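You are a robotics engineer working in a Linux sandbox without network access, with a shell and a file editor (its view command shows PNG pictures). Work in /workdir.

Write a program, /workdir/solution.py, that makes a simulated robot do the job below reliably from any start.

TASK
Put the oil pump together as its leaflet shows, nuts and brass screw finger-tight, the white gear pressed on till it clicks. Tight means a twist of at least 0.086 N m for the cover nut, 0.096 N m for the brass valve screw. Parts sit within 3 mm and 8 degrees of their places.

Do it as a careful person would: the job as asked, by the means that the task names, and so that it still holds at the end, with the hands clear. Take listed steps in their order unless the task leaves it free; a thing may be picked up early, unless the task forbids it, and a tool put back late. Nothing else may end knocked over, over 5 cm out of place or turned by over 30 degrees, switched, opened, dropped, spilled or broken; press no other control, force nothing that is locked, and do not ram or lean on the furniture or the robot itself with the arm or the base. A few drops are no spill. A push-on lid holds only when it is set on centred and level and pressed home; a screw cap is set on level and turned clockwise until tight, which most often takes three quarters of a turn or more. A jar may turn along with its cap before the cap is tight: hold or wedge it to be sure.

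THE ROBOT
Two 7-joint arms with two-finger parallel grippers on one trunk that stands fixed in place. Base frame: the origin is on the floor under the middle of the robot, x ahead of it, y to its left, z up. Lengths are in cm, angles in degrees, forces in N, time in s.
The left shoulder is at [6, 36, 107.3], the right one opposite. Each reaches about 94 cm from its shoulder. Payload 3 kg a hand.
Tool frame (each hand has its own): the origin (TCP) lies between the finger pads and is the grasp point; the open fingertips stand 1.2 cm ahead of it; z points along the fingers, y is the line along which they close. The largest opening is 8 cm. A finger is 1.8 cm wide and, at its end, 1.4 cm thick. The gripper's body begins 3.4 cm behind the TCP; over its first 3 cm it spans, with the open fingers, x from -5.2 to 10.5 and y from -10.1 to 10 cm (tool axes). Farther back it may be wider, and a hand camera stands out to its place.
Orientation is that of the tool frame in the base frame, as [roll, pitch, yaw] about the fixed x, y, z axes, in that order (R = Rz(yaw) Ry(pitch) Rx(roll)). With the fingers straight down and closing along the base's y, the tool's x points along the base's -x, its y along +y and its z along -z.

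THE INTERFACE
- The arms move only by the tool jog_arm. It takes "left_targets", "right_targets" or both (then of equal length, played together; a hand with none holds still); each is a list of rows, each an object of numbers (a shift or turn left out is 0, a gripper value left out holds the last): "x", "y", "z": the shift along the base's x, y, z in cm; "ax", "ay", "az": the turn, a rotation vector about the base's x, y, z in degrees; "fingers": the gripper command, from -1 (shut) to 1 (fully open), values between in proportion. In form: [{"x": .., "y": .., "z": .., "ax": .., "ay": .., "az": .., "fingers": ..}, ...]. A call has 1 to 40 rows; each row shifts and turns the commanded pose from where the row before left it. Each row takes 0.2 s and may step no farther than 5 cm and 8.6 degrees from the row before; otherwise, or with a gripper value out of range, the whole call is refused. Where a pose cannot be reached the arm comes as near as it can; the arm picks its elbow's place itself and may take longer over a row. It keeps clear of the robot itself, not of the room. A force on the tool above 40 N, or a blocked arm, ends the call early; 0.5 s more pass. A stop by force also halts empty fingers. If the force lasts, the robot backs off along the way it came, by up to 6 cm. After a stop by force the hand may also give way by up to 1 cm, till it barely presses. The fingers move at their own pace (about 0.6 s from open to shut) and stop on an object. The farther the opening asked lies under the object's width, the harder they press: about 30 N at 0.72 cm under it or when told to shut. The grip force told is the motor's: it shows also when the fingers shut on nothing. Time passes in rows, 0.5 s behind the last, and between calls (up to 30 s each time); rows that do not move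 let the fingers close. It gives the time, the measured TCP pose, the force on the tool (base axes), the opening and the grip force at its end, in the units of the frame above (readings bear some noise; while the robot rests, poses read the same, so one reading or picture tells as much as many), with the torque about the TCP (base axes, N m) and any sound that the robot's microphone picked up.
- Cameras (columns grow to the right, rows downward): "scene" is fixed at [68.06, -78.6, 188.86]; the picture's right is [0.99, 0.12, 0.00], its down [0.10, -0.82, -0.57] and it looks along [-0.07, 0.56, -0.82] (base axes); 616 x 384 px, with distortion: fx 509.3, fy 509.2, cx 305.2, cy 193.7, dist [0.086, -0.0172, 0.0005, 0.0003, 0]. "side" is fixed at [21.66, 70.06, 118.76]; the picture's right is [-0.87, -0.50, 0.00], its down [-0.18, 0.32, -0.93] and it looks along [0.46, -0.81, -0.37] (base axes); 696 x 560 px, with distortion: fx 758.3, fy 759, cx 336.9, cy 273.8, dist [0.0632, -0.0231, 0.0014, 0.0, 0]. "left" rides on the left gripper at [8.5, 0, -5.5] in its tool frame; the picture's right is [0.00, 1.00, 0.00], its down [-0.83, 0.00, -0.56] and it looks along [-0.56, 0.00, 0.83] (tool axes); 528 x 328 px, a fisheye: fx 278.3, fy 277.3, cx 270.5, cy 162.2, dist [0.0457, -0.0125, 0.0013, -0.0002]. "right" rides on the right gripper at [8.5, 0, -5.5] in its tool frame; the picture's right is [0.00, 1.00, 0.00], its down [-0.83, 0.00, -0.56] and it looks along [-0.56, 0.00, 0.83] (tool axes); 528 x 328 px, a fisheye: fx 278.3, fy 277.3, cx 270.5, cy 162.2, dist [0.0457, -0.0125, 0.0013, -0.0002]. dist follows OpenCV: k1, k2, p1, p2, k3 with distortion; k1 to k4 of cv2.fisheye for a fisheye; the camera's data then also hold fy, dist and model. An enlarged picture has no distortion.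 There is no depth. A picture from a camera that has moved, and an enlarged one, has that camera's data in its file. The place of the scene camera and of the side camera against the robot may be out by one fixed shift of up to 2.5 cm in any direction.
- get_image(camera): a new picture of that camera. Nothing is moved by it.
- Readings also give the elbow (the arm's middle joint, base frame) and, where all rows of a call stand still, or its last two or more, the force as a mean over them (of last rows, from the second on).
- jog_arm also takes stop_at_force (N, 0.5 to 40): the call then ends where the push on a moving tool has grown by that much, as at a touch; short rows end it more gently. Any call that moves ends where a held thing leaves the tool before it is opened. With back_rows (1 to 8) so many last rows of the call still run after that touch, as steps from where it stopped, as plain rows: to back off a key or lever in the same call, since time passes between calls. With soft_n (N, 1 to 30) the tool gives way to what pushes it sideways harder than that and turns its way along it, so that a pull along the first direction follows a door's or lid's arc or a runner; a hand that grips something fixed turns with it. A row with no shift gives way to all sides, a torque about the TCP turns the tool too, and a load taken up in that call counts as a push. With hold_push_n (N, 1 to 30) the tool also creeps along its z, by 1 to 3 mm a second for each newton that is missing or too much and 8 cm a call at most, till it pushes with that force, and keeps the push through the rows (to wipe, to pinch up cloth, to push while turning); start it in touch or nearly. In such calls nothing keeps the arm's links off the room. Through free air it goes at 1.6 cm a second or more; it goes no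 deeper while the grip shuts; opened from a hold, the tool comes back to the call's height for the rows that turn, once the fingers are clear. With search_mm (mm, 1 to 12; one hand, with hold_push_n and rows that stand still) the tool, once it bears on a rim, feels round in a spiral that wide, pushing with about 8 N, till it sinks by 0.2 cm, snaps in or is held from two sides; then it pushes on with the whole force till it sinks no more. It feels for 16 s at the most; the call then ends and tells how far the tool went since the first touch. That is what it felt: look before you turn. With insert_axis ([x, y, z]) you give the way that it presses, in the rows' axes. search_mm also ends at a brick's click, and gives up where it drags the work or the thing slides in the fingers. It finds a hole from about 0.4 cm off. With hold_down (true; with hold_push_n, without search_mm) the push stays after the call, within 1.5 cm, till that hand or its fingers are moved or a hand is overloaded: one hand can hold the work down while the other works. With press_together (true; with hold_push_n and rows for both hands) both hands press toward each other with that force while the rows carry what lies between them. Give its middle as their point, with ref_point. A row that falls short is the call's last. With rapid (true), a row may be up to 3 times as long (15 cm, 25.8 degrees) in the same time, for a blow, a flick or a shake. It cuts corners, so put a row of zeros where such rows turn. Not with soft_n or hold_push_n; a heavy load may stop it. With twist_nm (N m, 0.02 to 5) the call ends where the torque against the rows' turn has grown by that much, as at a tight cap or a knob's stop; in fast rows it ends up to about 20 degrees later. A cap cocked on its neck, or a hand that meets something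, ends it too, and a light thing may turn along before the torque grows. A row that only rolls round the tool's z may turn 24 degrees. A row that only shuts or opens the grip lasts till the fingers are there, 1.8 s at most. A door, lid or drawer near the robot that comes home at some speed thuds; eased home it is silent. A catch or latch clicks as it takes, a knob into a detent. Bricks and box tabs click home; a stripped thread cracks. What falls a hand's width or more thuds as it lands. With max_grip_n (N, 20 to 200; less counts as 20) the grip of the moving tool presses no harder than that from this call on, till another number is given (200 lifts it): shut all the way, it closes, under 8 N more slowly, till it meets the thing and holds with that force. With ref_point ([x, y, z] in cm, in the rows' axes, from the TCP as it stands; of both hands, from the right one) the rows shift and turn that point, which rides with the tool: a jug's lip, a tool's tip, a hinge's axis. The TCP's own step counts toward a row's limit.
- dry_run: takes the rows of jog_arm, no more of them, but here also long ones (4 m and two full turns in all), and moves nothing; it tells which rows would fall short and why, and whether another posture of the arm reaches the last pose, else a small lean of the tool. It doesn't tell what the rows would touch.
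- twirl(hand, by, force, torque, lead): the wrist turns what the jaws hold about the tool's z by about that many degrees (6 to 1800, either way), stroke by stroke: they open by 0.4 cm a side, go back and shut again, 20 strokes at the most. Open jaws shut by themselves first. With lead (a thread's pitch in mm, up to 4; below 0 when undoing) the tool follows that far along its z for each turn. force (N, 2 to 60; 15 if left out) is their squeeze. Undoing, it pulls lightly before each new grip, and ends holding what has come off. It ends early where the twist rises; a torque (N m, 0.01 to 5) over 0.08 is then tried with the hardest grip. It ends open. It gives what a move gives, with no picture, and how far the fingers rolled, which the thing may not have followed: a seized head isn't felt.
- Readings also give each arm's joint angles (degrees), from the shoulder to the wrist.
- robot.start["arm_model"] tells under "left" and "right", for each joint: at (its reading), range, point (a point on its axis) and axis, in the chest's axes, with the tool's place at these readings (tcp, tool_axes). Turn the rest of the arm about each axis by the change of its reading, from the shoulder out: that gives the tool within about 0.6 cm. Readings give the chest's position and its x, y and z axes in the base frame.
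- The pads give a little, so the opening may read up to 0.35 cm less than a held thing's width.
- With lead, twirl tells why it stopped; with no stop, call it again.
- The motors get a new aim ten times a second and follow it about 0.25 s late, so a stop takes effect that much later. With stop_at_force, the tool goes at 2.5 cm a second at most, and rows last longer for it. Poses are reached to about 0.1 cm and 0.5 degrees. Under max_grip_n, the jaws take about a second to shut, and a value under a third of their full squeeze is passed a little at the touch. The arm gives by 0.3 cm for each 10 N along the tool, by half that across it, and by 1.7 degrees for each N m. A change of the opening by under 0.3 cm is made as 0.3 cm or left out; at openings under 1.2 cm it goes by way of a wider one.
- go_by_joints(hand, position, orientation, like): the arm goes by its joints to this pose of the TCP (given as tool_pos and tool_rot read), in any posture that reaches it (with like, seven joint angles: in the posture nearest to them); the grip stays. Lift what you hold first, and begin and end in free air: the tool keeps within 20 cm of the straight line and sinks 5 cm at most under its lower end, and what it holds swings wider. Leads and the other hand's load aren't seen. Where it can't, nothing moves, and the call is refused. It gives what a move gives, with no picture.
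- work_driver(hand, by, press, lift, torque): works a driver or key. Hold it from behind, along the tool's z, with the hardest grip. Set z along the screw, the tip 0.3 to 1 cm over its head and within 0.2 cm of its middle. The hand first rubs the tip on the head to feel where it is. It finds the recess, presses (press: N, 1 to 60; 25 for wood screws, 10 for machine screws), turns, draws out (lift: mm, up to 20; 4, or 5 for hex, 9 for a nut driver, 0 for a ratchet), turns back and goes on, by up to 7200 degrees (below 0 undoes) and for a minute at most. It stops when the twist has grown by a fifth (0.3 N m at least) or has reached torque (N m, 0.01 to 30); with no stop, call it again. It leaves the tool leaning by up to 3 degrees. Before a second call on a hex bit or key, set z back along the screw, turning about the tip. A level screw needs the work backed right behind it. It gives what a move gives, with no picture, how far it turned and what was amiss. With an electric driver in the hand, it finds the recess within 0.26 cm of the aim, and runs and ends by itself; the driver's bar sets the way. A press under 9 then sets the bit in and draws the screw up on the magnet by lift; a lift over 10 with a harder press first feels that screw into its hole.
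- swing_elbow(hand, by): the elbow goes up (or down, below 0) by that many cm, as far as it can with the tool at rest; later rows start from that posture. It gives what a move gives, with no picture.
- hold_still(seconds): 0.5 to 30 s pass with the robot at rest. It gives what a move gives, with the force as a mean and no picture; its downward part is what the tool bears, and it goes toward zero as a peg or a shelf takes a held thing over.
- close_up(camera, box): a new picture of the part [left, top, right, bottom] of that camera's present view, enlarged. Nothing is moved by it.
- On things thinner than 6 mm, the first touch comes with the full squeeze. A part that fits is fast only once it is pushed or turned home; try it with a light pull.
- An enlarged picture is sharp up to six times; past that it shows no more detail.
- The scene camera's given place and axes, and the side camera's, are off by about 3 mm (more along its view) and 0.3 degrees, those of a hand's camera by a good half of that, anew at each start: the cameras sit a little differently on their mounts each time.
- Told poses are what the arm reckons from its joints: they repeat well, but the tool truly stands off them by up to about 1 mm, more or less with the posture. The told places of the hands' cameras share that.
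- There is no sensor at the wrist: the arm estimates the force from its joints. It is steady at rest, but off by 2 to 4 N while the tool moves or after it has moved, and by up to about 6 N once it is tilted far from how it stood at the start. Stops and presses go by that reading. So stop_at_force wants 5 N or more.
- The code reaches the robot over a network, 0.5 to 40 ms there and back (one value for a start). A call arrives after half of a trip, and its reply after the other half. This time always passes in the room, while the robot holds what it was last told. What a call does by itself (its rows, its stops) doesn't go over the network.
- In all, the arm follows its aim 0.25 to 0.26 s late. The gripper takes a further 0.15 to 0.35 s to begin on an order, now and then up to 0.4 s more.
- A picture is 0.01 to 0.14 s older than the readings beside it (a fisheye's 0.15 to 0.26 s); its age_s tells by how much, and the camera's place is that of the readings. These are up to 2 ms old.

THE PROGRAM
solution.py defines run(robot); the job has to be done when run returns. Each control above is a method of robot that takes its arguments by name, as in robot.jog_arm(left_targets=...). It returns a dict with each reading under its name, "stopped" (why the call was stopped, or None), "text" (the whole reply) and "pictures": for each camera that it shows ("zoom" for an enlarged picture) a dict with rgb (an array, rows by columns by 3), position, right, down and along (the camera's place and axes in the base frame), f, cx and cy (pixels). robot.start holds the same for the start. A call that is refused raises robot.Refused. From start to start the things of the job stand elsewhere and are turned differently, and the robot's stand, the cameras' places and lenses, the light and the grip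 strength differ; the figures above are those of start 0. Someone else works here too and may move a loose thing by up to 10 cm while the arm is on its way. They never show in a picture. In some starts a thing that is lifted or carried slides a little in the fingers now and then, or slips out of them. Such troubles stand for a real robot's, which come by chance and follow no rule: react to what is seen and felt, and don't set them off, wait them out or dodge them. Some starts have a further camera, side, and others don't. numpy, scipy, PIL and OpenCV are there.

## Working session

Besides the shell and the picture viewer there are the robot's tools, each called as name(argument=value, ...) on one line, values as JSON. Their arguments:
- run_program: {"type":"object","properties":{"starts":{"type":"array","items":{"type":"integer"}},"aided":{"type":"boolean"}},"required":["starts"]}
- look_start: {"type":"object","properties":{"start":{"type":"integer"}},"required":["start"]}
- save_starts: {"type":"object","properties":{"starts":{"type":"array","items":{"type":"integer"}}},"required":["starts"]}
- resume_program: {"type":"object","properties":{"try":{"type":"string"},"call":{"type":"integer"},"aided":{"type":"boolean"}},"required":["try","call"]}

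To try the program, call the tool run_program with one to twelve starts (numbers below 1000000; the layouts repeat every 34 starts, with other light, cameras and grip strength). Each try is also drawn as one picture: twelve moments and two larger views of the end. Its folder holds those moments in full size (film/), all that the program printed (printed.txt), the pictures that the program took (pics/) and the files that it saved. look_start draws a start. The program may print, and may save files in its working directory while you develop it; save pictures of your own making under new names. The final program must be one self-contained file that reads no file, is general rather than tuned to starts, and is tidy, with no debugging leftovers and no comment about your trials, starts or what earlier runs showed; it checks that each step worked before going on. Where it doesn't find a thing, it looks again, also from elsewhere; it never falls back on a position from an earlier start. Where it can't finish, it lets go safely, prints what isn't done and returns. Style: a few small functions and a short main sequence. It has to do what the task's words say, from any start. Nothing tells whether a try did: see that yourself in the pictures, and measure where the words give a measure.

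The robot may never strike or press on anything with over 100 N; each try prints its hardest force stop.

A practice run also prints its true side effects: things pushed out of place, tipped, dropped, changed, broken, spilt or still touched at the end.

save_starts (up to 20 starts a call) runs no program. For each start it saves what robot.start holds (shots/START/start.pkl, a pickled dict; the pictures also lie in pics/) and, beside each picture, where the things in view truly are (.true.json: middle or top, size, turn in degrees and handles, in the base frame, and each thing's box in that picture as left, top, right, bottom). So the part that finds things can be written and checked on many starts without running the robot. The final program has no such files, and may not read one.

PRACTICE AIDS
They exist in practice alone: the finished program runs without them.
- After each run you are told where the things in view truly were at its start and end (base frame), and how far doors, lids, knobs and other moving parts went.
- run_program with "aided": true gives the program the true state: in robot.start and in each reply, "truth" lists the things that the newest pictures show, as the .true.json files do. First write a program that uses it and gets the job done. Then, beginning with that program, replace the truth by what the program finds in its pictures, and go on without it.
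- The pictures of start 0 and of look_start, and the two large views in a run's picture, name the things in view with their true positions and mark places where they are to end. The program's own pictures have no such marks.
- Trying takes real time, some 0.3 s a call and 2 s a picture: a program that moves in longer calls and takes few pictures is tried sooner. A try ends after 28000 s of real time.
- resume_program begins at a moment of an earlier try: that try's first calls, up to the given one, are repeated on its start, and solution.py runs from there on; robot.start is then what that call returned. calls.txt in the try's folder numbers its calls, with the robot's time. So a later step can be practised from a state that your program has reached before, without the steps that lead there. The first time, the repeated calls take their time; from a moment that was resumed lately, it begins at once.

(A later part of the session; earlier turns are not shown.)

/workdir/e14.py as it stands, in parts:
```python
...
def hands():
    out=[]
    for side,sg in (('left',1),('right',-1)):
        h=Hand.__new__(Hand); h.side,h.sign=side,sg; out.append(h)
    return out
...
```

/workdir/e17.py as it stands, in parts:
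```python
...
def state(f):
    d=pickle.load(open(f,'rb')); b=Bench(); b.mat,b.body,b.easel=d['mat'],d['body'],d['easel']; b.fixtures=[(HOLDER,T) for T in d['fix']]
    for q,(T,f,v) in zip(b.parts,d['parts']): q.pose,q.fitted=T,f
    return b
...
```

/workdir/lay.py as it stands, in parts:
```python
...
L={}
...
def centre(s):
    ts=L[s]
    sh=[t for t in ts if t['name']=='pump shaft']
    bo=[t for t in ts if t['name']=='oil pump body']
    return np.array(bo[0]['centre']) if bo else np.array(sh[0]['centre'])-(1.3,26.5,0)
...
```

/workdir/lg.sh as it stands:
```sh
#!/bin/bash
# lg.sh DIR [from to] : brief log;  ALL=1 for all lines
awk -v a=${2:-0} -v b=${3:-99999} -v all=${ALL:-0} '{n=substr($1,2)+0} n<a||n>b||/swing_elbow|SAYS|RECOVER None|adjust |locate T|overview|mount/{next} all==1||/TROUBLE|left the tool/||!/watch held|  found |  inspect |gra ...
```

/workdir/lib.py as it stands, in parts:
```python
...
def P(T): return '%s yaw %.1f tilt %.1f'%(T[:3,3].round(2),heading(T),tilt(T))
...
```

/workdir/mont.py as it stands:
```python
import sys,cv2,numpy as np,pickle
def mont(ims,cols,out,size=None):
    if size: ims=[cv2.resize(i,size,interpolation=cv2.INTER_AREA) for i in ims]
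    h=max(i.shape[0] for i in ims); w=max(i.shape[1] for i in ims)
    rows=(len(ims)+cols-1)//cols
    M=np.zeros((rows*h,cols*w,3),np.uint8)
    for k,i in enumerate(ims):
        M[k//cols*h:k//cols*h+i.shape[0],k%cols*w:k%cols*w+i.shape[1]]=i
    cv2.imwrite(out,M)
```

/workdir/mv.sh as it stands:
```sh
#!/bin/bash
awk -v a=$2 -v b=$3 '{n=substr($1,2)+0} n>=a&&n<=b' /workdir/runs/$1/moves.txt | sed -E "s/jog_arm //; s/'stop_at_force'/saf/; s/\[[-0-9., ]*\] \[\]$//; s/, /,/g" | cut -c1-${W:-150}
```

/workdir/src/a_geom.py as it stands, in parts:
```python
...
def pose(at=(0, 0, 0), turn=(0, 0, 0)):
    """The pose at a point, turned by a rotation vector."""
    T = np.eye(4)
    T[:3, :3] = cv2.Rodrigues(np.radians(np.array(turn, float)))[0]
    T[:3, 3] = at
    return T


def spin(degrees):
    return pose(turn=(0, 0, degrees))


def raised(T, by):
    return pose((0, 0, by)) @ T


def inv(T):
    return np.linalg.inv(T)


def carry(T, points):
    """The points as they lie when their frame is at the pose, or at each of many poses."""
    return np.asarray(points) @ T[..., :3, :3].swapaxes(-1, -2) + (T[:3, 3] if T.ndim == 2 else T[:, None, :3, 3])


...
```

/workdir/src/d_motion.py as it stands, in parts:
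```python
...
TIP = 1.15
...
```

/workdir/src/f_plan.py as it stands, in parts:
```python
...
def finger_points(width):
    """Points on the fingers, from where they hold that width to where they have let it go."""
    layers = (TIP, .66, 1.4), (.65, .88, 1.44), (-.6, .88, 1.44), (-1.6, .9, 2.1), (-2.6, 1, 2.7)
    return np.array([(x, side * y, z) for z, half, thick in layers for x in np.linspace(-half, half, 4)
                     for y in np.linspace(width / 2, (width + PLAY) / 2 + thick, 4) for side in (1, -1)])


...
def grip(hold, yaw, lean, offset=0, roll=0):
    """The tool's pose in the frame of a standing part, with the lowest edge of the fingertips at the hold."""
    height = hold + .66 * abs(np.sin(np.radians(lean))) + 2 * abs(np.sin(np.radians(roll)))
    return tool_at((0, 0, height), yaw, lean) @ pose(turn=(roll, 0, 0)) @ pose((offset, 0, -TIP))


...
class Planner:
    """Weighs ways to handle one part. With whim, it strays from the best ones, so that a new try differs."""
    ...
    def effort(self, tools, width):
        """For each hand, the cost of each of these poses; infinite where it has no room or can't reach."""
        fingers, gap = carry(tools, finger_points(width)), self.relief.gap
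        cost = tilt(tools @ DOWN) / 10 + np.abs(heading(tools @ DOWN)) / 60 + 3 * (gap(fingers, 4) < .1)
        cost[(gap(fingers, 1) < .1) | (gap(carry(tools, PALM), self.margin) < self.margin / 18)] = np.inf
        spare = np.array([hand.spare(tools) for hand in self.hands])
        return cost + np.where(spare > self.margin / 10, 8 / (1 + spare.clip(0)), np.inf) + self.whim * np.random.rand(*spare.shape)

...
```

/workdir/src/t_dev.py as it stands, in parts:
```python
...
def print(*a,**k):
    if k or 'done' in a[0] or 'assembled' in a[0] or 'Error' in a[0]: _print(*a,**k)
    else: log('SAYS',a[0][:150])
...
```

```bash
cd /workdir && W=200 ./mv.sh 028_start36 748 762; echo; W=200 ./mv.sh 028_start35 680 697; echo;  ./lg.sh 028_start49 | sed -n '/step 9/,$p' | head -8;  ./lg.sh 028_start64 | sed -n '/step 9/,$p' | head -8; grep -h "strokes" runs/02[78]*/log.txt | sed -E 's/np.int64//g; s/ +/ /g' | cut -c1-100 | awk '{$1="";$2="";$3="";print}' | sort | uniq -c | sort -rn | head -50
```

```text
#748 t1399.0 r 4 {} [80.12,-0.13,83.11] [-179.8,40.3,-105.2] F [0.1,-1.9,2.2] T [-0.24,0.21,-0.04] w 2.59 
#749 t1400.3 r 4 {} [80.08,-0.18,83.16] [179.9,39.6,-105.4] F [1.2,-1.0,4.0] T [-0.35,0.24,-0.04] w 2.59 
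#750 t1401.6 r 1 {'max_grip_n': 22} [80.07,-0.19,83.15] [179.9,39.6,-105.3] F [0.9,-1.4,3.8] T [-0.36,0.2,-0.11] w 1.8 
#751 t1403.1 r 5 {'max_grip_n': 22} [79.84,-0.09,83.13] [-179.8,39.5,-125.0] F [0.2,-1.8,1.6] T [0.03,0.16,-0.07] w 1.8 
#752 t1404.6 r 5 {'max_grip_n': 22} [79.61,0.11,83.14] [-179.5,39.8,-145.0] F [0.3,-0.1,2.7] T [-0.07,0.18,0.03] w 1.8 
#753 t1406.1 r 5 {'max_grip_n': 22} [79.51,0.33,83.12] [-179.3,40.2,-164.3] F [0.9,0.1,2.2] T [-0.18,0.29,-0.09] w 1.8 
#754 t1409.8 r 14 {} [80.09,-0.26,83.15] [179.9,40.3,-104.9] F [-0.1,-1.8,2.8] T [-0.18,0.12,-0.06] w 2.59 
#756 t1412.2 r 4 {} [80.05,0.01,83.07] [-179.8,39.9,-104.9] F [1.6,-2.5,3.6] T [-0.27,0.19,0.11] w 2.59 
#757 t1413.5 r 4 {} [80.12,-0.17,83.08] [-179.8,39.9,-104.4] F [0.6,-1.7,2.5] T [-0.12,0.25,0.11] w 2.59 
#758 t1415.0 r 1 {'max_grip_n': 22} [80.1,-0.17,83.07] [-179.9,39.9,-104.4] F [0.5,-2.3,2.2] T [-0.03,0.18,0.01] w 1.8 
#759 t1416.5 r 5 {'max_grip_n': 22} [79.88,-0.07,83.05] [-179.6,39.9,-123.8] F [1.6,-1.7,1.6] T [0.11,0.17,0.36] w 1.87 
#760 t1418.7 r 5 {'max_grip_n': 22} [79.72,-0.01,83.81] [-179.7,40.0,-144.3] F [1.1,-2.7,1.9] T [0.06,0.14,0.0] w 0.04 [17.4,56.9,11.3,83.1,3.4,1.5,-18.6] ['stopped in row 5 (right hand): the held thi
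#761 t1419.7 hold_still r 0 {'seconds': 0.5} [79.72,0.08,83.81] [-179.7,40.1,-144.3] F [1.4,-3.2,2.4] T [0.07,0.16,0.0] w 0.04 
#762 t1421.8 r 7 {} [79.68,0.1,86.77] [-179.7,40.1,-144.3] F [0.4,-3.1,1.8] T [0.06,0.09,0.23] w 0.68 

#680 t1229.7 r 1 {'max_grip_n': 22} [75.71,-9.15,82.78] [180.0,5.3,-68.5] F [-1.2,0.1,-0.1] T [-0.05,-0.12,0.1] w 1.84 
#681 t1230.9 r 3 {'max_grip_n': 22} [75.68,-9.15,82.78] [-179.9,5.1,-88.7] F [0.2,-0.6,-2.3] T [0.28,-0.06,0.04] w 1.84 
#682 t1232.0 r 3 {'max_grip_n': 22} [75.65,-9.15,82.77] [-179.9,5.1,-108.8] F [0.2,0.2,0.0] T [-0.07,-0.18,-0.05] w 1.84 
#683 t1233.1 r 3 {'max_grip_n': 22} [75.6,-9.14,82.77] [-179.9,5.2,-130.2] F [-0.3,-1.0,0.2] T [0.09,-0.09,-0.06] w 1.84 
#684 t1236.2 r 10 {} [75.72,-9.23,82.68] [179.7,5.0,-70.1] F [-0.9,0.0,-2.6] T [-0.04,-0.18,-0.08] w 2.64 
#686 t1238.4 r 4 {} [75.8,-9.16,82.81] [-179.8,5.0,-70.6] F [1.8,-2.3,-0.1] T [0.26,0.12,0.01] w 2.64 
#687 t1240.3 r 1 {'max_grip_n': 22} [75.74,-9.18,82.68] [-179.9,5.0,-70.6] F [-1.7,-2.6,-0.1] T [0.19,0.08,-0.04] w 1.84 
#688 t1241.4 r 3 {'max_grip_n': 22} [75.7,-9.19,82.67] [-179.9,5.0,-90.4] F [-3.0,-2.9,-0.3] T [0.25,-0.08,-0.03] w 1.84 
#689 t1242.5 r 3 {'max_grip_n': 22} [75.63,-9.16,82.66] [-180.0,4.9,-110.2] F [-3.2,-2.2,0.5] T [0.16,-0.1,0.25] w 1.84 
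#690 t1244.9 r 3 {'max_grip_n': 22} [75.61,-9.13,82.69] [-179.9,4.7,-129.7] F [-2.4,1.4,-1.5] T [0.23,-0.05,0.38] w 2.06 
#691 t1248.0 r 10 {} [75.8,-9.21,82.83] [179.9,4.8,-70.0] F [-1.4,-3.2,-0.1] T [0.49,-0.32,-0.08] w 2.56 
#693 t1251.4 r 6 {} [75.75,-9.11,82.61] [-179.8,5.2,-50.5] F [-1.9,-0.6,2.9] T [0.17,-0.2,0.06] w 2.56 
#694 t1252.8 r 4 {} [75.79,-9.19,82.82] [180.0,4.7,-50.5] F [-0.8,2.2,0.7] T [0.02,-0.25,0.15] w 2.56 
#695 t1254.1 r 1 {'max_grip_n': 22} [75.78,-9.2,82.82] [180.0,4.7,-50.4] F [-0.7,1.8,0.8] T [0.03,-0.23,0.16] w 1.84 
#696 t1255.7 r 3 {'max_grip_n': 22} [75.78,-9.27,82.82] [-179.9,4.9,-70.1] F [-0.3,-1.8,-1.4] T [0.01,0.0,0.18] w 2.06 
#697 t1258.1 r 7 {} [75.75,-9.28,85.82] [-179.9,4.9,-70.1] F [-3.7,0.5,-2.1] T [-0.05,-0.38,0.01] w 2.76 

#618 t1099 ==== step 9 valve screw tries 0
#618 t1099 plan 11.3 left direct w1.9 [86.6 37.61 76.67] y-16 l15 > [80.92 0.98 83.11] y2 l15 margin 7
#639 t1141 lower 0.62 short 0.31 foot [-0.05 -5. 5.85] h29.9 t0.1 [-1.5, 0.9, 0.8]
#641 t1145 strokes left [-0.39 -0.12 2.81] y1 l21 ((-5), (-85))
#726 t1350 ! jog_arm [80.55, 1.22, 83.9] [0.0, 2.0, 0.7] ['stopped in row 4 (left hand): the held thing left the tool']
#726 t1350 TROUBLE in resists the left hand was stopped: stopped in row 4 (left hand): the held thing left the tool
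#735 t1368 ==== step 9 valve screw tries 1
#735 t1368 strokes right [-0.57 -0.12 2.83] y2 l31 ((70), (-10))
#725 t1392 ==== step 9 valve screw tries 0
#725 t1392 plan 10.1 left direct w1.9 [85.52 35.68 76.63] y3 l20 > [80.11 -4.53 83.1 ] y-3 l20 margin 7
#726 t1395 ! jog_arm [80.21, -3.94, 85.47] [1.2, -0.1, -1.2] ['stops so far: 1, the hardest at 40 N']
#727 t1400 ! jog_arm [85.44, 35.71, 80.63] [0.7, 1.5, -0.1] ['stops so far: 1, the hardest at 40 N']
#729 t1402 ! jog_arm [85.49, 35.71, 79.62] [0.0, 1.4, 0.6] ['stops so far: 1, the hardest at 40 N']
#730 t1405 ! jog_arm [85.52, 35.71, 76.7] [0.7, -0.2, -0.6] ['stops so far: 1, the hardest at 40 N']
#732 t1406 ! jog_arm [85.41, 35.62, 76.64] [1.5, -1.2, -0.5] ['stops so far: 1, the hardest at 40 N']
#733 t1408 ! jog_arm [85.41, 35.62, 76.64] [1.5, -1.0, -0.5] ['stops so far: 1, the hardest at 40 N']
      7    strokes right [-0. 0. 1.5] y0 l0 ((40), (-40))
      4    strokes right [-0.66 0. 2.62] y0 l35 ((95), (15))
      4    strokes right [-0.66 0. 2.62] y0 l35 ((100), (20))
      3    strokes right [-0.74 0. 2.61] y0 l40 ((95), (15))
      3    strokes left [-0.49 0. 1.67] y0 l25 ((35), (-45))
      2    strokes right [-0.2 0. 1.6] y0 l10 ((50), (-30))
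      2    strokes right [-0.1 0. 2.18] y0 l5 ((130), (50))
      2    strokes left [-0. 0. 1.5] y0 l0 ((40), (-40))
      1    strokes right [-0.81 0. 2.58] y0 l45 ((95), (15))
      1    strokes right [-0.57 -0.12 2.83] y2 l31 ((70), (-10))
      1    strokes right [-0.49 0. 1.67] y0 l25 ((50), (-30))
      1    strokes right [-0.48 -0.12 2.82] y1 l26 ((70), (-10))
      1    strokes right [-0.39 -0.12 2.81] y1 l21 ((65), (-15))
      1    strokes right [-0. 0. 2.45] y0 l0 ((125), (45))
      1    strokes right [-0. 0. 2.13] y0 l0 ((130), (50))
      1    strokes left [-0.66 -0.12 2.82] y2 l35 ((35), (-105))
      1    strokes left [-0.57 -0.12 2.83] y2 l31 ((30), (-50))
      1    strokes left [-0.49 0.06 1.77] y-1 l25 ((25), (-55))
      1    strokes left [-0.39 -0.12 2.81] y1 l21 ((-5), (-85))
      1    strokes left [-0.2 0. 1.6] y0 l10 ((30), (-50))
```

View /workdir/runs/028_start36/film.png

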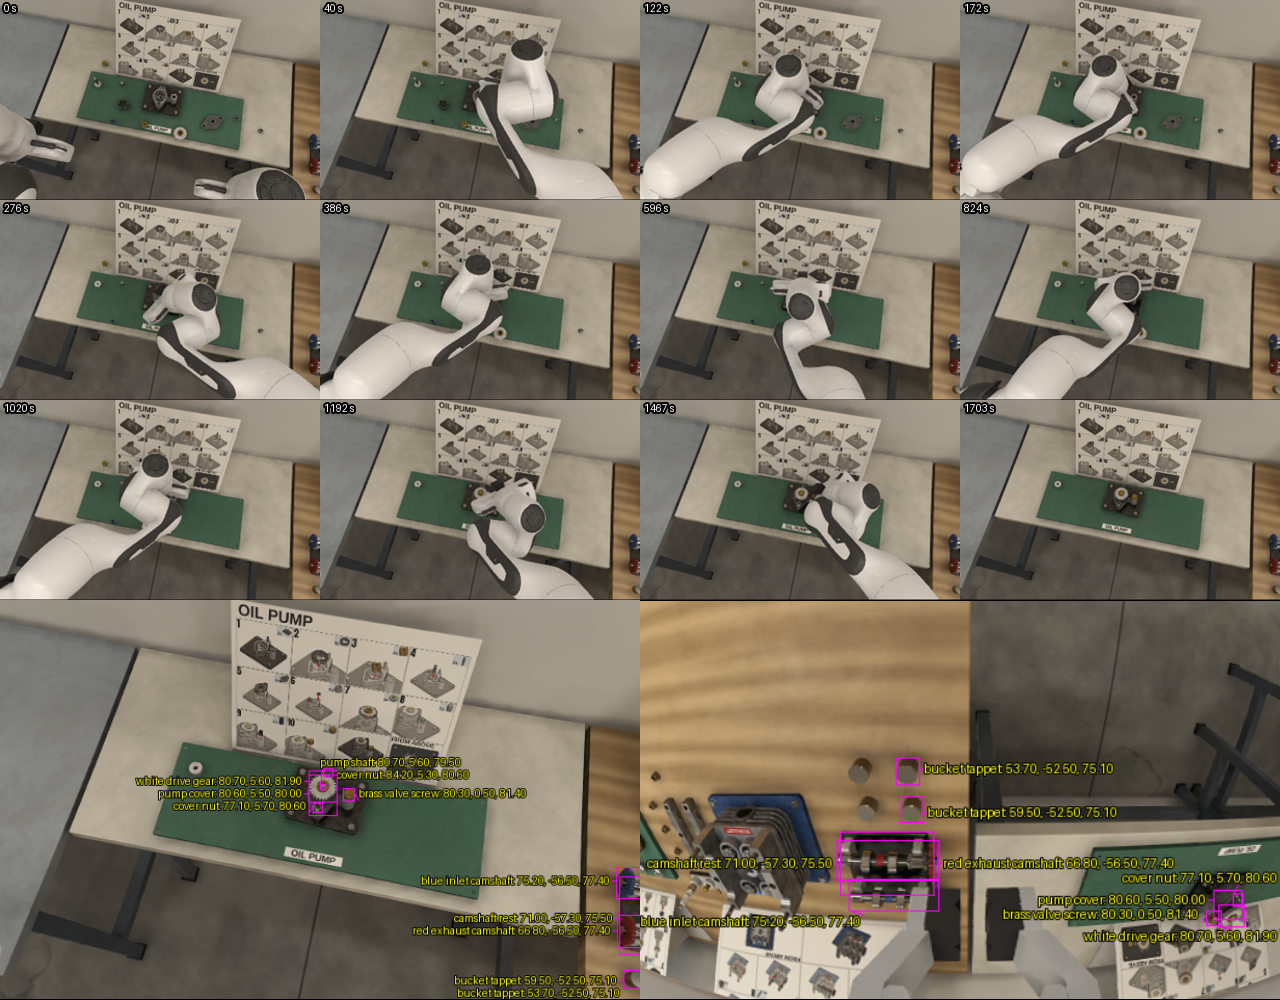

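```bash
cd /workdir && cat e14.py; cat lib.py; cat e17.py | head -30; grep -h TIGHT runs/02*/log.txt | grep -- "-5\. " | cut -c1-110; python3 -c "
from lay import *
for s in L:
    b=[t for t in L[s] if t['name']=='oil pump body']
    print(s,centre(s)[:2].round(1),b and b[0].get('turn'),end=' | ')
"
```

```text
from lib import *
import lay as LY
NAME={'shaft':'pump shaft','cover':'pump cover','drive gear':'white drive gear','relief spring':'blue relief spring','valve screw':'brass valve screw'}
OFF={'cover':-90,'cover nut':-30,'valve screw':-30,'shaft':90}
def hands():
    out=[]
    for side,sg in (('left',1),('right',-1)):
        h=Hand.__new__(Hand); h.side,h.sign=side,sg; out.append(h)
    return out
def desc(h,T):
    return '%s y%.0f l%.0f s%.1f'%(h.side[0],heading(T@DOWN),tilt(T@DOWN),h.spare(T))
def bench(s):
    c=LY.centre(s); b=Bench()
    b.body=pose((c[0],c[1]+.8,MAT)); b.mat=pose((c[0]-3.2,c[1],MAT)); b.easel=pose((c[0]+7.8,c[1],TABLE))
    ts=list(LY.L[s]); b.fixtures=[(HOLDER,pose((c[0]+1.3,c[1]+26.5,MAT)))]
    for p in b.parts:
        t=[t for t in ts if t['name']==NAME.get(p.name,p.name)]
        if not t: continue
        t=t[0]; ts.remove(t)
        if t['tilt']<3: p.pose=pose((*t['centre'][:2],t['foot_top_z'][0]),(0,0,t['yaw']+OFF.get(p.name,0)))
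        else:
            try:
                out,_=pickle.load(open(f'/tmp/cand{s}.pkl','rb'))
                Ts=[T for k,i,r,T in out if k<10 and b.parts[k].name==p.name]
                p.pose=min(Ts,key=lambda T:np.linalg.norm(carry(T,p.shape.middle)-t['centre'])+abs(tilt(T)-t['tilt'])/20)
            except Exception as e: pass
    return b
if __name__=='__main__':
  H=hands()
  for s in map(int,sys.argv[1:]):
    b=bench(s); t0=time.time(); out=[]
    for p in b.parts:
        o=p.name[-6:]+':'
        try:
            for k in range(3):
                if p.pose is None: o+=' ?'; break
                pl=Planner(b,p,H).fetch()
                goal=b.body@raised(pl.goal,p.entered-p.seat[2]) if pl.direct else pl.goal
                if not pl.direct or pl.cost>9: o+=' %.1f[%s > %s]'%(pl.cost,desc(pl.hand,p.pose@pl.grasp),desc(pl.hand,goal@pl.grasp))
                if pl.direct: break
                o+=' STAGE t%.0f'%tilt(goal)
                p.pose=pose((*goal[:2,3],MAT),(0,0,heading(goal))) if abs(goal[2,2])>.7 else goal
        except Trouble as e: o+=' !!! '+str(e)
        p.pose=pose(p.seat); p.fitted=True
        if p.pitch:
            try:
                h,g,a,z=Planner(b,p,H).strokes()
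                if tilt(g@DOWN)>26: o+=' strokes %s %d..%d l%.0f roll %.0f'%(h.side[0],a,z,tilt(g@DOWN),np.degrees(np.arcsin(g[2,1])))
            except Trouble as e: o+=' !!! '+str(e)
        if not o.endswith(':'): out.append(o)
    print(s,b.body[:2,3],'%.0fs'%(time.time()-t0),*out,sep=' | ',flush=True)
import os; os.environ['OMP_NUM_THREADS']='1'; os.environ['OPENBLAS_NUM_THREADS']='1'
import pickle,glob,time,sys
for _p in os.environ.get('SRC','a_geom b_vision c_parts c2_list d_motion e_bench f_plan g_job').split(): exec(open(f'/workdir/src/{_p}.py').read())
np.set_printoptions(precision=3, suppress=True, linewidth=170)
from mont import mont
def load(f):
    d=pickle.load(open(f,'rb'))
    if 'png' in d: d['rgb']=cv2.imdecode(d['png'],1)
    v=View(d,d['camera']); v.d=d; return v
def overlay(view,items,k=1,col=(0,0,255)):
    im=cv2.resize(view.rgb[:,:,::-1],None,fx=k,fy=k,interpolation=cv2.INTER_CUBIC)
    for shape,T in items:
        px=view.edges(shape,T)[1]
        for u in px: cv2.circle(im,tuple(np.rint(((u+.5)*k-.5)*8).astype(int).tolist()),5,col,-1,cv2.LINE_AA,3)
    return im
def P(T): return '%s yaw %.1f tilt %.1f'%(T[:3,3].round(2),heading(T),tilt(T))
def ortho(view,z,x0,x1,y0,y1,k):
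    X,Y=np.meshgrid(np.arange(x1,x0,-1/k),np.arange(y1,y0,-1/k),indexing='ij')
    px=view.pixels(np.stack([X,Y,np.full_like(X,z)],-1)).astype(np.float32)
    return cv2.remap(view.rgb[:,:,::-1].copy(),px,None,cv2.INTER_CUBIC)
from lib import *
def state(f):
    d=pickle.load(open(f,'rb')); b=Bench(); b.mat,b.body,b.easel=d['mat'],d['body'],d['easel']; b.fixtures=[(HOLDER,T) for T in d['fix']]
    for q,(T,f,v) in zip(b.parts,d['parts']): q.pose,q.fitted=T,f
    return b
if __name__=='__main__':
    b=state('runs/019_start4/state_242.pkl'); p=b.parts[3]
    v=load('runs/019_start4/0254_32_trouble.pkl'); v.covers=[(jaws(3.1),v.d['tool'])]+b.things(p)
    spot=carry(p.pose,p.shape.middle)
    print(b.match(p,v,spot,False))
    T=refine(p.shape,p.pose,[v],FLAT,.2); print(P(T),agreement(p.shape,T,v),v.tint(p.shape,T),b.possible(p,T))
    poses = [lay(p.shape, pose(spot) @ R @ pose(-p.shape.middle), v, MAT) for R in attitudes(p, False)]
    for T in search(p.shape, poses, v, 1.5 + .45 * p.shape.size, .24, v.covers[3:])[:4]: print(P(T))
#576 t1100 r918    TIGHT [ 0.   -5.    5.24] h-176.9 t0.0 1.82 2.08 [-0.2, -0.05, 0.01]
#1111 t1905 r1761    TIGHT [ 0.  -5.   5.3] h97.2 t0.0 60 1.98 [-0.2, -0.01, 0.22]
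#1116 t1915 r1768    TIGHT [ 0.  -5.   5.3] h88.4 t0.0 31 2.05 [-0.03, -0.33, 0.06]
#620 t1100 r989    TIGHT [ 0.   -5.    5.28] h-44.5 t0.0 61 2.05 [-0.15, -0.41, 0.15]
#625 t1108 r996    TIGHT [ 0.  -5.   5.3] h-44.5 t0.0 24 2.05 [-0.05, -0.15, 0.16]
#690 t1245 r1405    TIGHT [ 0.   -5.    5.28] h-40.8 t0.0 59 2.06 [0.23, -0.05, 0.38]
#696 t1256 r1413    TIGHT [ 0.   -5.    5.29] h-41.2 t0.0 80 2.06 [0.01, 0.0, 0.18]
#780 t1427 r1722    TIGHT [ 0.   -5.    5.29] h99.8 t0.0 60 1.95 [0.18, -0.01, 0.43]
#785 t1437 r1730    TIGHT [ 0.  -5.   5.3] h88.6 t0.0 28 2.07 [0.05, 0.03, 0.21]
0 [75.7 -5. ] None | 1 [75.7 -5. ] None | 2 [80.7  5. ] [] | 3 [ 75.7 -10. ] None | 4 [ 70.7 -10. ] None | 5 [ 70.7 -15. ] None | 6 [70.7 -5. ] None | 7 [ 80.7 -15. ] [] | 8 [75.7 -5. ] None | 9 [70.7 -5. ] None | 10 [ 80.7 -10. ] None | 11 [75.7 -5. ] None | 12 [ 70.7 -10. ] None | 13 [ 80.7 -10. ] [] | 14 [70.7 -5. ] None | 15 [80.7  5. ] None | 16 [70.7 -5. ] None | 17 [ 75.7 -10. ] None | 18 [ 80.7 -15. ] [] | 19 [75.7 -5. ] None | 20 [75.7 -5. ] None | 21 [ 75.7 -10. ] None | 22 [75.7 -5. ] None | 23 [ 70.7 -10. ] None | 24 [65.7 -5. ] None | 25 [ 65.7 -10. ] None | 26 [75.7 -5. ] None | 27 [ 75.7 -10. ] None | 28 [ 80.7 -10. ] None | 29 [ 80.7 -10. ] None | 30 [80.7  0. ] None | 31 [70.7 -5. ] None | 32 [80.7  5. ] None | 33 [70.7 -5. ] None | 
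```

```bash
cd /workdir && cat > e29.py <<'E'
from lib import *
from e17 import state
from e14 import hands
H=hands()
def bite(grasp,half=.55,top=1.76,w=.95):
    z=np.arange(.85,top,.02); out=[]
    for s in (1,-1):
        p=carry(inv(grasp),np.c_[np.full(len(z),s*half),np.full(len(z),s*w),z])
        out.append(((p[:,2]<TIP)&(np.abs(p[:,0])<np.minimum(.88,.66+.44*(TIP-p[:,2])))).sum()*.02)
    return min(out)
for f in ('runs/028_start36/state_771.pkl','runs/028_start64/'+sorted(os.path.basename(x) for x in glob.glob('runs/028_start64/state_8*'))[0]):
  b=state(f); p=b.parts[-1]; print(P(b.body))
  for shift in ((0,0,0),(-2,0,0),(-3,0,0),(-3.5,0,0),(-3.1,-1.6,0)):
    B=b.body; b.body=pose(shift)@B
    pl=Planner(b,p,H); yaws=np.arange(165,-166,-5)
    turns = pose(carry(b.body, p.seat)) @ np.array([spin(yaw) for yaw in yaws])
    best={}; full=(0,)
    for hold,lean,roll,off in product((.98,1.15),range(-10,46,5),(0,),(0,-.2,-.4,-.6)):
        g=grip(hold,0,lean,off,roll)
        g=raised(g,hold-carry(g,finger_points(1.9))[:,2].min())
        bt=bite(g)
        if bt<.2: continue
        c=pl.effort(turns@g,1.9)
        ok=np.isfinite(np.lib.stride_tricks.sliding_window_view(c,6,1).max(2))
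        for h,k in zip(*np.nonzero(ok)):
            ph=yaws[k]%60
            if bt>best.get(ph,(0,))[0]: best[ph]=(round(bt,2),h,yaws[k],hold,lean,off)
        ok=np.isfinite(np.lib.stride_tricks.sliding_window_view(c,17,1).max(2))
        for h,k in zip(*np.nonzero(ok)):
            if bt>full[0]: full=(round(bt,2),int(h),int(yaws[k]),hold,lean,off)
    print(shift,'full',full,[(int(k),float(best[k][0]),best[k][4]) for k in sorted(best)])
    b.body=B
E
python3 e29.py
```

```text
[80.66  5.51 75.17] yaw -3.8 tilt 0.3
(0, 0, 0) full (0,) [(0, 0.52, 15), (5, 0.52, 15), (10, 0.52, 15), (15, 0.52, 15), (20, 0.46, 15), (25, 0.46, 20), (30, 0.42, 25), (35, 0.36, 35), (50, 0.36, 30), (55, 0.46, 20)]
(-2, 0, 0) full (0,) [(0, 0.68, 5), (5, 0.68, 5), (10, 0.68, 5), (15, 0.68, 5), (20, 0.6, 10), (25, 0.6, 10), (30, 0.6, 10), (35, 0.6, 10), (40, 0.52, 15), (45, 0.6, 10), (50, 0.68, 5), (55, 0.68, 5)]
(-3, 0, 0) full (np.float64(0.78), 0, -45, 0.98, 0, 0) [(0, 0.78, 0), (5, 0.78, 0), (10, 0.78, 0), (15, 0.78, 0), (20, 0.78, 0), (25, 0.78, 0), (30, 0.78, 0), (35, 0.78, 0), (40, 0.78, 0), (45, 0.78, 0), (50, 0.78, 0), (55, 0.78, 0)]
(-3.5, 0, 0) full (np.float64(0.78), 0, -45, 0.98, 0, 0) [(0, 0.78, 0), (5, 0.78, 0), (10, 0.78, 0), (15, 0.78, 0), (20, 0.78, 0), (25, 0.78, 0), (30, 0.78, 0), (35, 0.78, 0), (40, 0.78, 0), (45, 0.78, 0), (50, 0.78, 0), (55, 0.78, 0)]
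(-3.1, -1.6, 0) full (np.float64(0.78), 1, 135, 0.98, 0, 0) [(0, 0.78, 0), (5, 0.78, 0), (10, 0.78, 0), (15, 0.78, 0), (20, 0.78, 0), (25, 0.78, 0), (30, 0.78, 0), (35, 0.78, 0), (40, 0.78, 0), (45, 0.78, 0), (50, 0.78, 0), (55, 0.78, 0)]
[80.73  0.31 75.21] yaw -2.7 tilt 0.4
(0, 0, 0) full (0,) [(0, 0.5, 5), (5, 0.68, 5), (10, 0.68, 5), (15, 0.68, 5), (20, 0.68, 5), (25, 0.6, 10), (30, 0.6, 10), (35, 0.6, 10), (40, 0.52, 15)]
(-2, 0, 0) full (np.float64(0.78), 1, 130, 0.98, 0, 0) [(0, 0.78, 0), (5, 0.78, 0), (10, 0.78, 0), (15, 0.78, 0), (20, 0.78, 0), (25, 0.78, 0), (30, 0.78, 0), (35, 0.78, 0), (40, 0.78, 0), (45, 0.78, 0), (50, 0.78, 0), (55, 0.78, 0)]
(-3, 0, 0) full (np.float64(0.78), 1, 130, 0.98, 0, 0) [(0, 0.78, 0), (5, 0.78, 0), (10, 0.78, 0), (15, 0.78, 0), (20, 0.78, 0), (25, 0.78, 0), (30, 0.78, 0), (35, 0.78, 0), (40, 0.78, 0), (45, 0.78, 0), (50, 0.78, 0), (55, 0.78, 0)]
(-3.5, 0, 0) full (np.float64(0.78), 1, 130, 0.98, 0, 0) [(0, 0.78, 0), (5, 0.78, 0), (10, 0.78, 0), (15, 0.78, 0), (20, 0.78, 0), (25, 0.78, 0), (30, 0.78, 0), (35, 0.78, 0), (40, 0.78, 0), (45, 0.78, 0), (50, 0.78, 0), (55, 0.78, 0)]
(-3.1, -1.6, 0) full (np.float64(0.78), 1, 130, 0.98, 0, 0) [(0, 0.78, 0), (5, 0.78, 0), (10, 0.78, 0), (15, 0.78, 0), (20, 0.78, 0), (25, 0.78, 0), (30, 0.78, 0), (35, 0.78, 0), (40, 0.78, 0), (45, 0.78, 0), (50, 0.78, 0), (55, 0.78, 0)]
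```

```bash
cd /workdir && ALL=1 W=150 ./lg.sh 028_start49 | sed -n '/step 5/,/step 6/p' | grep -v watch | head -90
```

```text
#305 t497 ==== step 5 cover nut tries 0
#305 t497 plan 16.1 right direct w1.3 [ 82.32 -12.21 76.87] y66 l35 > [83.73 5.32 81.73] y40 l35 margin 7
#309 t514 inspect cover nut [ 82.6 -11.61 75.19] h35.8 t0.1 [ 0.004 -0.006 -0.013] True 0.70
#315 t522 grasped w 1.22 two-view [ 0.001 0.007 -0.005] 0.48
#323 t534 ! jog_arm [83.62, 5.28, 82.42] [-0.6, 2.3, 0.5] ['stopped in row 8 (right hand): ']
#324 t536 lower 1.01 short 0.33 foot [ 3.56 -0.02 5.62] h9.9 t0.3 [-2.5, 1.3, 4.6]
#326 t540 strokes left [-0.49 0. 1.67] y0 l25 ((35), (-45))
#331 t558 measure 5.63 h-20 > 5.63 h-22 True 0.60 body [ 0.01 -0.07 0.01] 0.5
#333 t560 measure 5.63 h-22 > 5.63 h-15 True 0.59 body [-0. -0.03 0.02] 0.4
#345 t598 measure 5.53 h45 > 5.52 h48 True 0.53 body [ 0.14 0.1 -0.04] 1.0
#360 t637 measure 5.42 h104 > 5.42 h92 True 0.53 body [-0.08 0.02 0. ] 0.8
#372 t672 measure 5.32 h164 > 5.31 h167 True 0.56 body [ 0.1 -0.01 0.12] 1.3
#385 t709 measure 5.21 h-136 > 5.21 h-131 True 0.53 body [-0.09 0.02 -0.11] 0.9
#399 t747 measure 5.10 h-76 > 5.10 h-74 True 0.54 body [ 0.09 0.08 -0.02] 1.0
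#411 t783 measure 4.99 h-16 > 5.00 h-12 True 0.52 body [-0. -0. 0.09] 1.0
#416 t793 measure 4.97 h-76 > 4.97 h-75 True 0.49 body [-0.01 0.02 -0.05] 1.4
#422 t801 free [3.6 0. 4.95] h-136.4 t0.0 62 1.22 [0.09, -0.19, -0.05]
#424 t805 measure 4.95 h-136 > 4.95 h-133 True 0.51 body [-0.05 -0.07 -0.06] 1.0
#430 t814 free [3.6 0. 4.93] h164.0 t0.0 63 1.22 [-0.03, -0.16, 0.0]
#432 t817 measure 4.93 h164 > 4.94 h168 True 0.53 body [-0.03 -0.01 -0.06] 0.8
#437 t825 free [3.6 0. 4.91] h104.2 t0.0 64 1.25 [0.07, -0.21, 0.02]
#439 t828 measure 4.91 h104 > 4.92 h109 True 0.47 body [ 0.06 -0.05 0.09] 0.7
#444 t835 free [3.6 0. 4.9] h44.3 t0.0 64 1.25 [-0.28, -0.17, -0.02]
#446 t838 measure 4.90 h44 > 4.89 h48 True 0.52 body [-0.04 -0.03 -0.01] 1.0
#451 t846 free [3.6 0. 4.9] h-16.0 t0.0 64 1.27 [-0.04, -0.08, 0.0]
#453 t849 measure 4.90 h-16 > 4.88 h-7 True 0.47 body [ 0.09 0.07 -0. ] 0.4
#456 t855 TIGHT [3.6 0. 4.9] h-26.5 t0.0 69 1.35 [0.02, -0.06, -0.26]
#458 t857 measure 4.90 h-27 > 4.90 h-27 False 0.30 body [-0.05 -0.03 0.04] 0.5
#459 t859 free [3.6 0. 4.9] h-26.5 t0.0 49 1.35 [-0.02, -0.1, -0.15]
#461 t860 measure 4.90 h-27 > 4.90 h-27 False 0.38 body [-0.01 0. -0.04] 0.6
#463 t864 free [3.6 0. 4.9] h-26.5 t0.0 49 1.35 [-0.01, -0.05, -0.3]
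#465 t865 measure 4.90 h-27 > 4.90 h-27 False 0.33 body [-0. -0.01 0. ] 0.5
#466 t866 free [3.6 0. 4.9] h-26.5 t0.0 49 1.35 [-0.02, 0.05, -0.37]
#468 t868 measure 4.90 h-27 > 4.90 h-27 False 0.33 body [-0.02 0.06 0.01] 0.8
#472 t874 free [3.6 0. 4.9] h-26.5 t0.0 49 1.35 [-0.17, 0.07, -0.24]
#474 t875 measure 4.90 h-27 > 4.90 h-27 False 0.36 body [-0. 0.01 -0.06] 0.9
#476 t878 free [3.6 0. 4.9] h-26.5 t0.0 49 1.35 [-0.18, 0.01, -0.38]
#478 t880 measure 4.90 h-27 > 4.90 h-27 False 0.36 body [0.03 0.02 0.04] 1.1
#483 t886 free [3.6 0. 4.9] h-26.5 t0.0 50 1.35 [-0.19, -0.03, -0.2]
#485 t887 measure 4.90 h-27 > 4.90 h-27 False 0.39 body [-0.04 0. -0. ] 1.1
#486 t889 free [3.6 0. 4.9] h-26.5 t0.0 50 1.35 [-0.25, 0.03, -0.13]
#488 t890 measure 4.90 h-27 > 4.90 h-27 False 0.38 body [0.07 0.04 0.01] 1.1
#490 t893 free [3.6 0. 4.9] h-26.5 t0.0 50 1.35 [-0.27, -0.22, -0.19]
#492 t894 measure 4.90 h-27 > 4.90 h-27 False 0.36 body [-0.05 -0.04 -0.03] 1.2
#493 t896 free [3.6 0. 4.9] h-26.5 t0.0 50 1.35 [-0.16, -0.11, -0.14]
#495 t898 measure 4.90 h-27 > 4.90 h-27 False 0.39 body [-0.01 0.03 -0.03] 1.1
#495 t898 TROUBLE in tighten the cover nut does not get tight
#505 t917 ==== step 5 cover nut tries 1
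#505 t917 strokes left [-0.49 0. 1.67] y0 l25 ((35), (-45))
#508 t920 measure 4.90 h-27 > 4.86 h-12 True 0.61 body [-0.02 0.06 -0.06] 0.9
#510 t922 measure 4.86 h-12 > 4.87 h-7 True 0.65 body [ 0.02 -0.01 0.01] 1.2
#513 t928 TIGHT [3.6 0. 4.9] h-26.6 t0.0 70 1.35 [0.02, -0.17, -0.05]
#515 t930 measure 4.90 h-27 > 4.90 h-27 False 0.34 body [-0.06 -0.01 -0.02] 1.1
#518 t935 free [3.6 0. 4.9] h-26.6 t0.0 50 1.35 [-0.44, -0.02, -0.23]
#520 t936 measure 4.90 h-27 > 4.90 h-27 False 0.44 body [-0. 0.01 0.02] 1.1
#521 t938 free [3.6 0. 4.9] h-26.6 t0.0 50 1.35 [-0.3, -0.03, -0.24]
#523 t939 measure 4.90 h-27 > 4.90 h-27 False 0.35 body [-0.01 -0.01 0.01] 1.1
#524 t941 free [3.6 0. 4.9] h-26.6 t0.0 50 1.35 [-0.31, 0.01, -0.17]
#526 t942 measure 4.90 h-27 > 4.90 h-27 False 0.41 body [0. 0.01 0. ] 1.1
#527 t944 free [3.6 0. 4.9] h-26.6 t0.0 49 1.35 [-0.27, 0.07, -0.19]
#529 t945 measure 4.90 h-27 > 4.90 h-27 False 0.38 body [-0. -0.01 0. ] 1.1
#530 t946 free [3.6 0. 4.9] h-26.6 t0.0 50 1.35 [-0.15, -0.09, -0.18]
#532 t948 measure 4.90 h-27 > 4.90 h-27 False 0.41 body [-0.01 -0. -0.04] 1.2
#534 t950 free [3.6 0. 4.9] h-26.6 t0.0 50 1.35 [-0.24, 0.19, -0.16]
#536 t952 measure 4.90 h-27 > 4.90 h-27 False 0.40 body [ 0.03 -0. 0.04] 1.5
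#538 t955 free [3.6 0. 4.9] h-26.6 t0.0 50 1.35 [-0.09, -0.04, -0.14]
#540 t956 measure 4.90 h-27 > 4.89 h-9 True 0.46 body [ 0.01 0.15 -0.05] 1.4
#543 t960 TIGHT [3.6 0. 4.9] h-28.8 t0.0 68 1.38 [-0.25, -0.19, -0.1]
#545 t963 measure 4.90 h-29 > 4.88 h-12 True 0.50 body [-0.02 -0.08 0.03] 1.6
#545 t963 ==== step 6 drive gear tries 0
```

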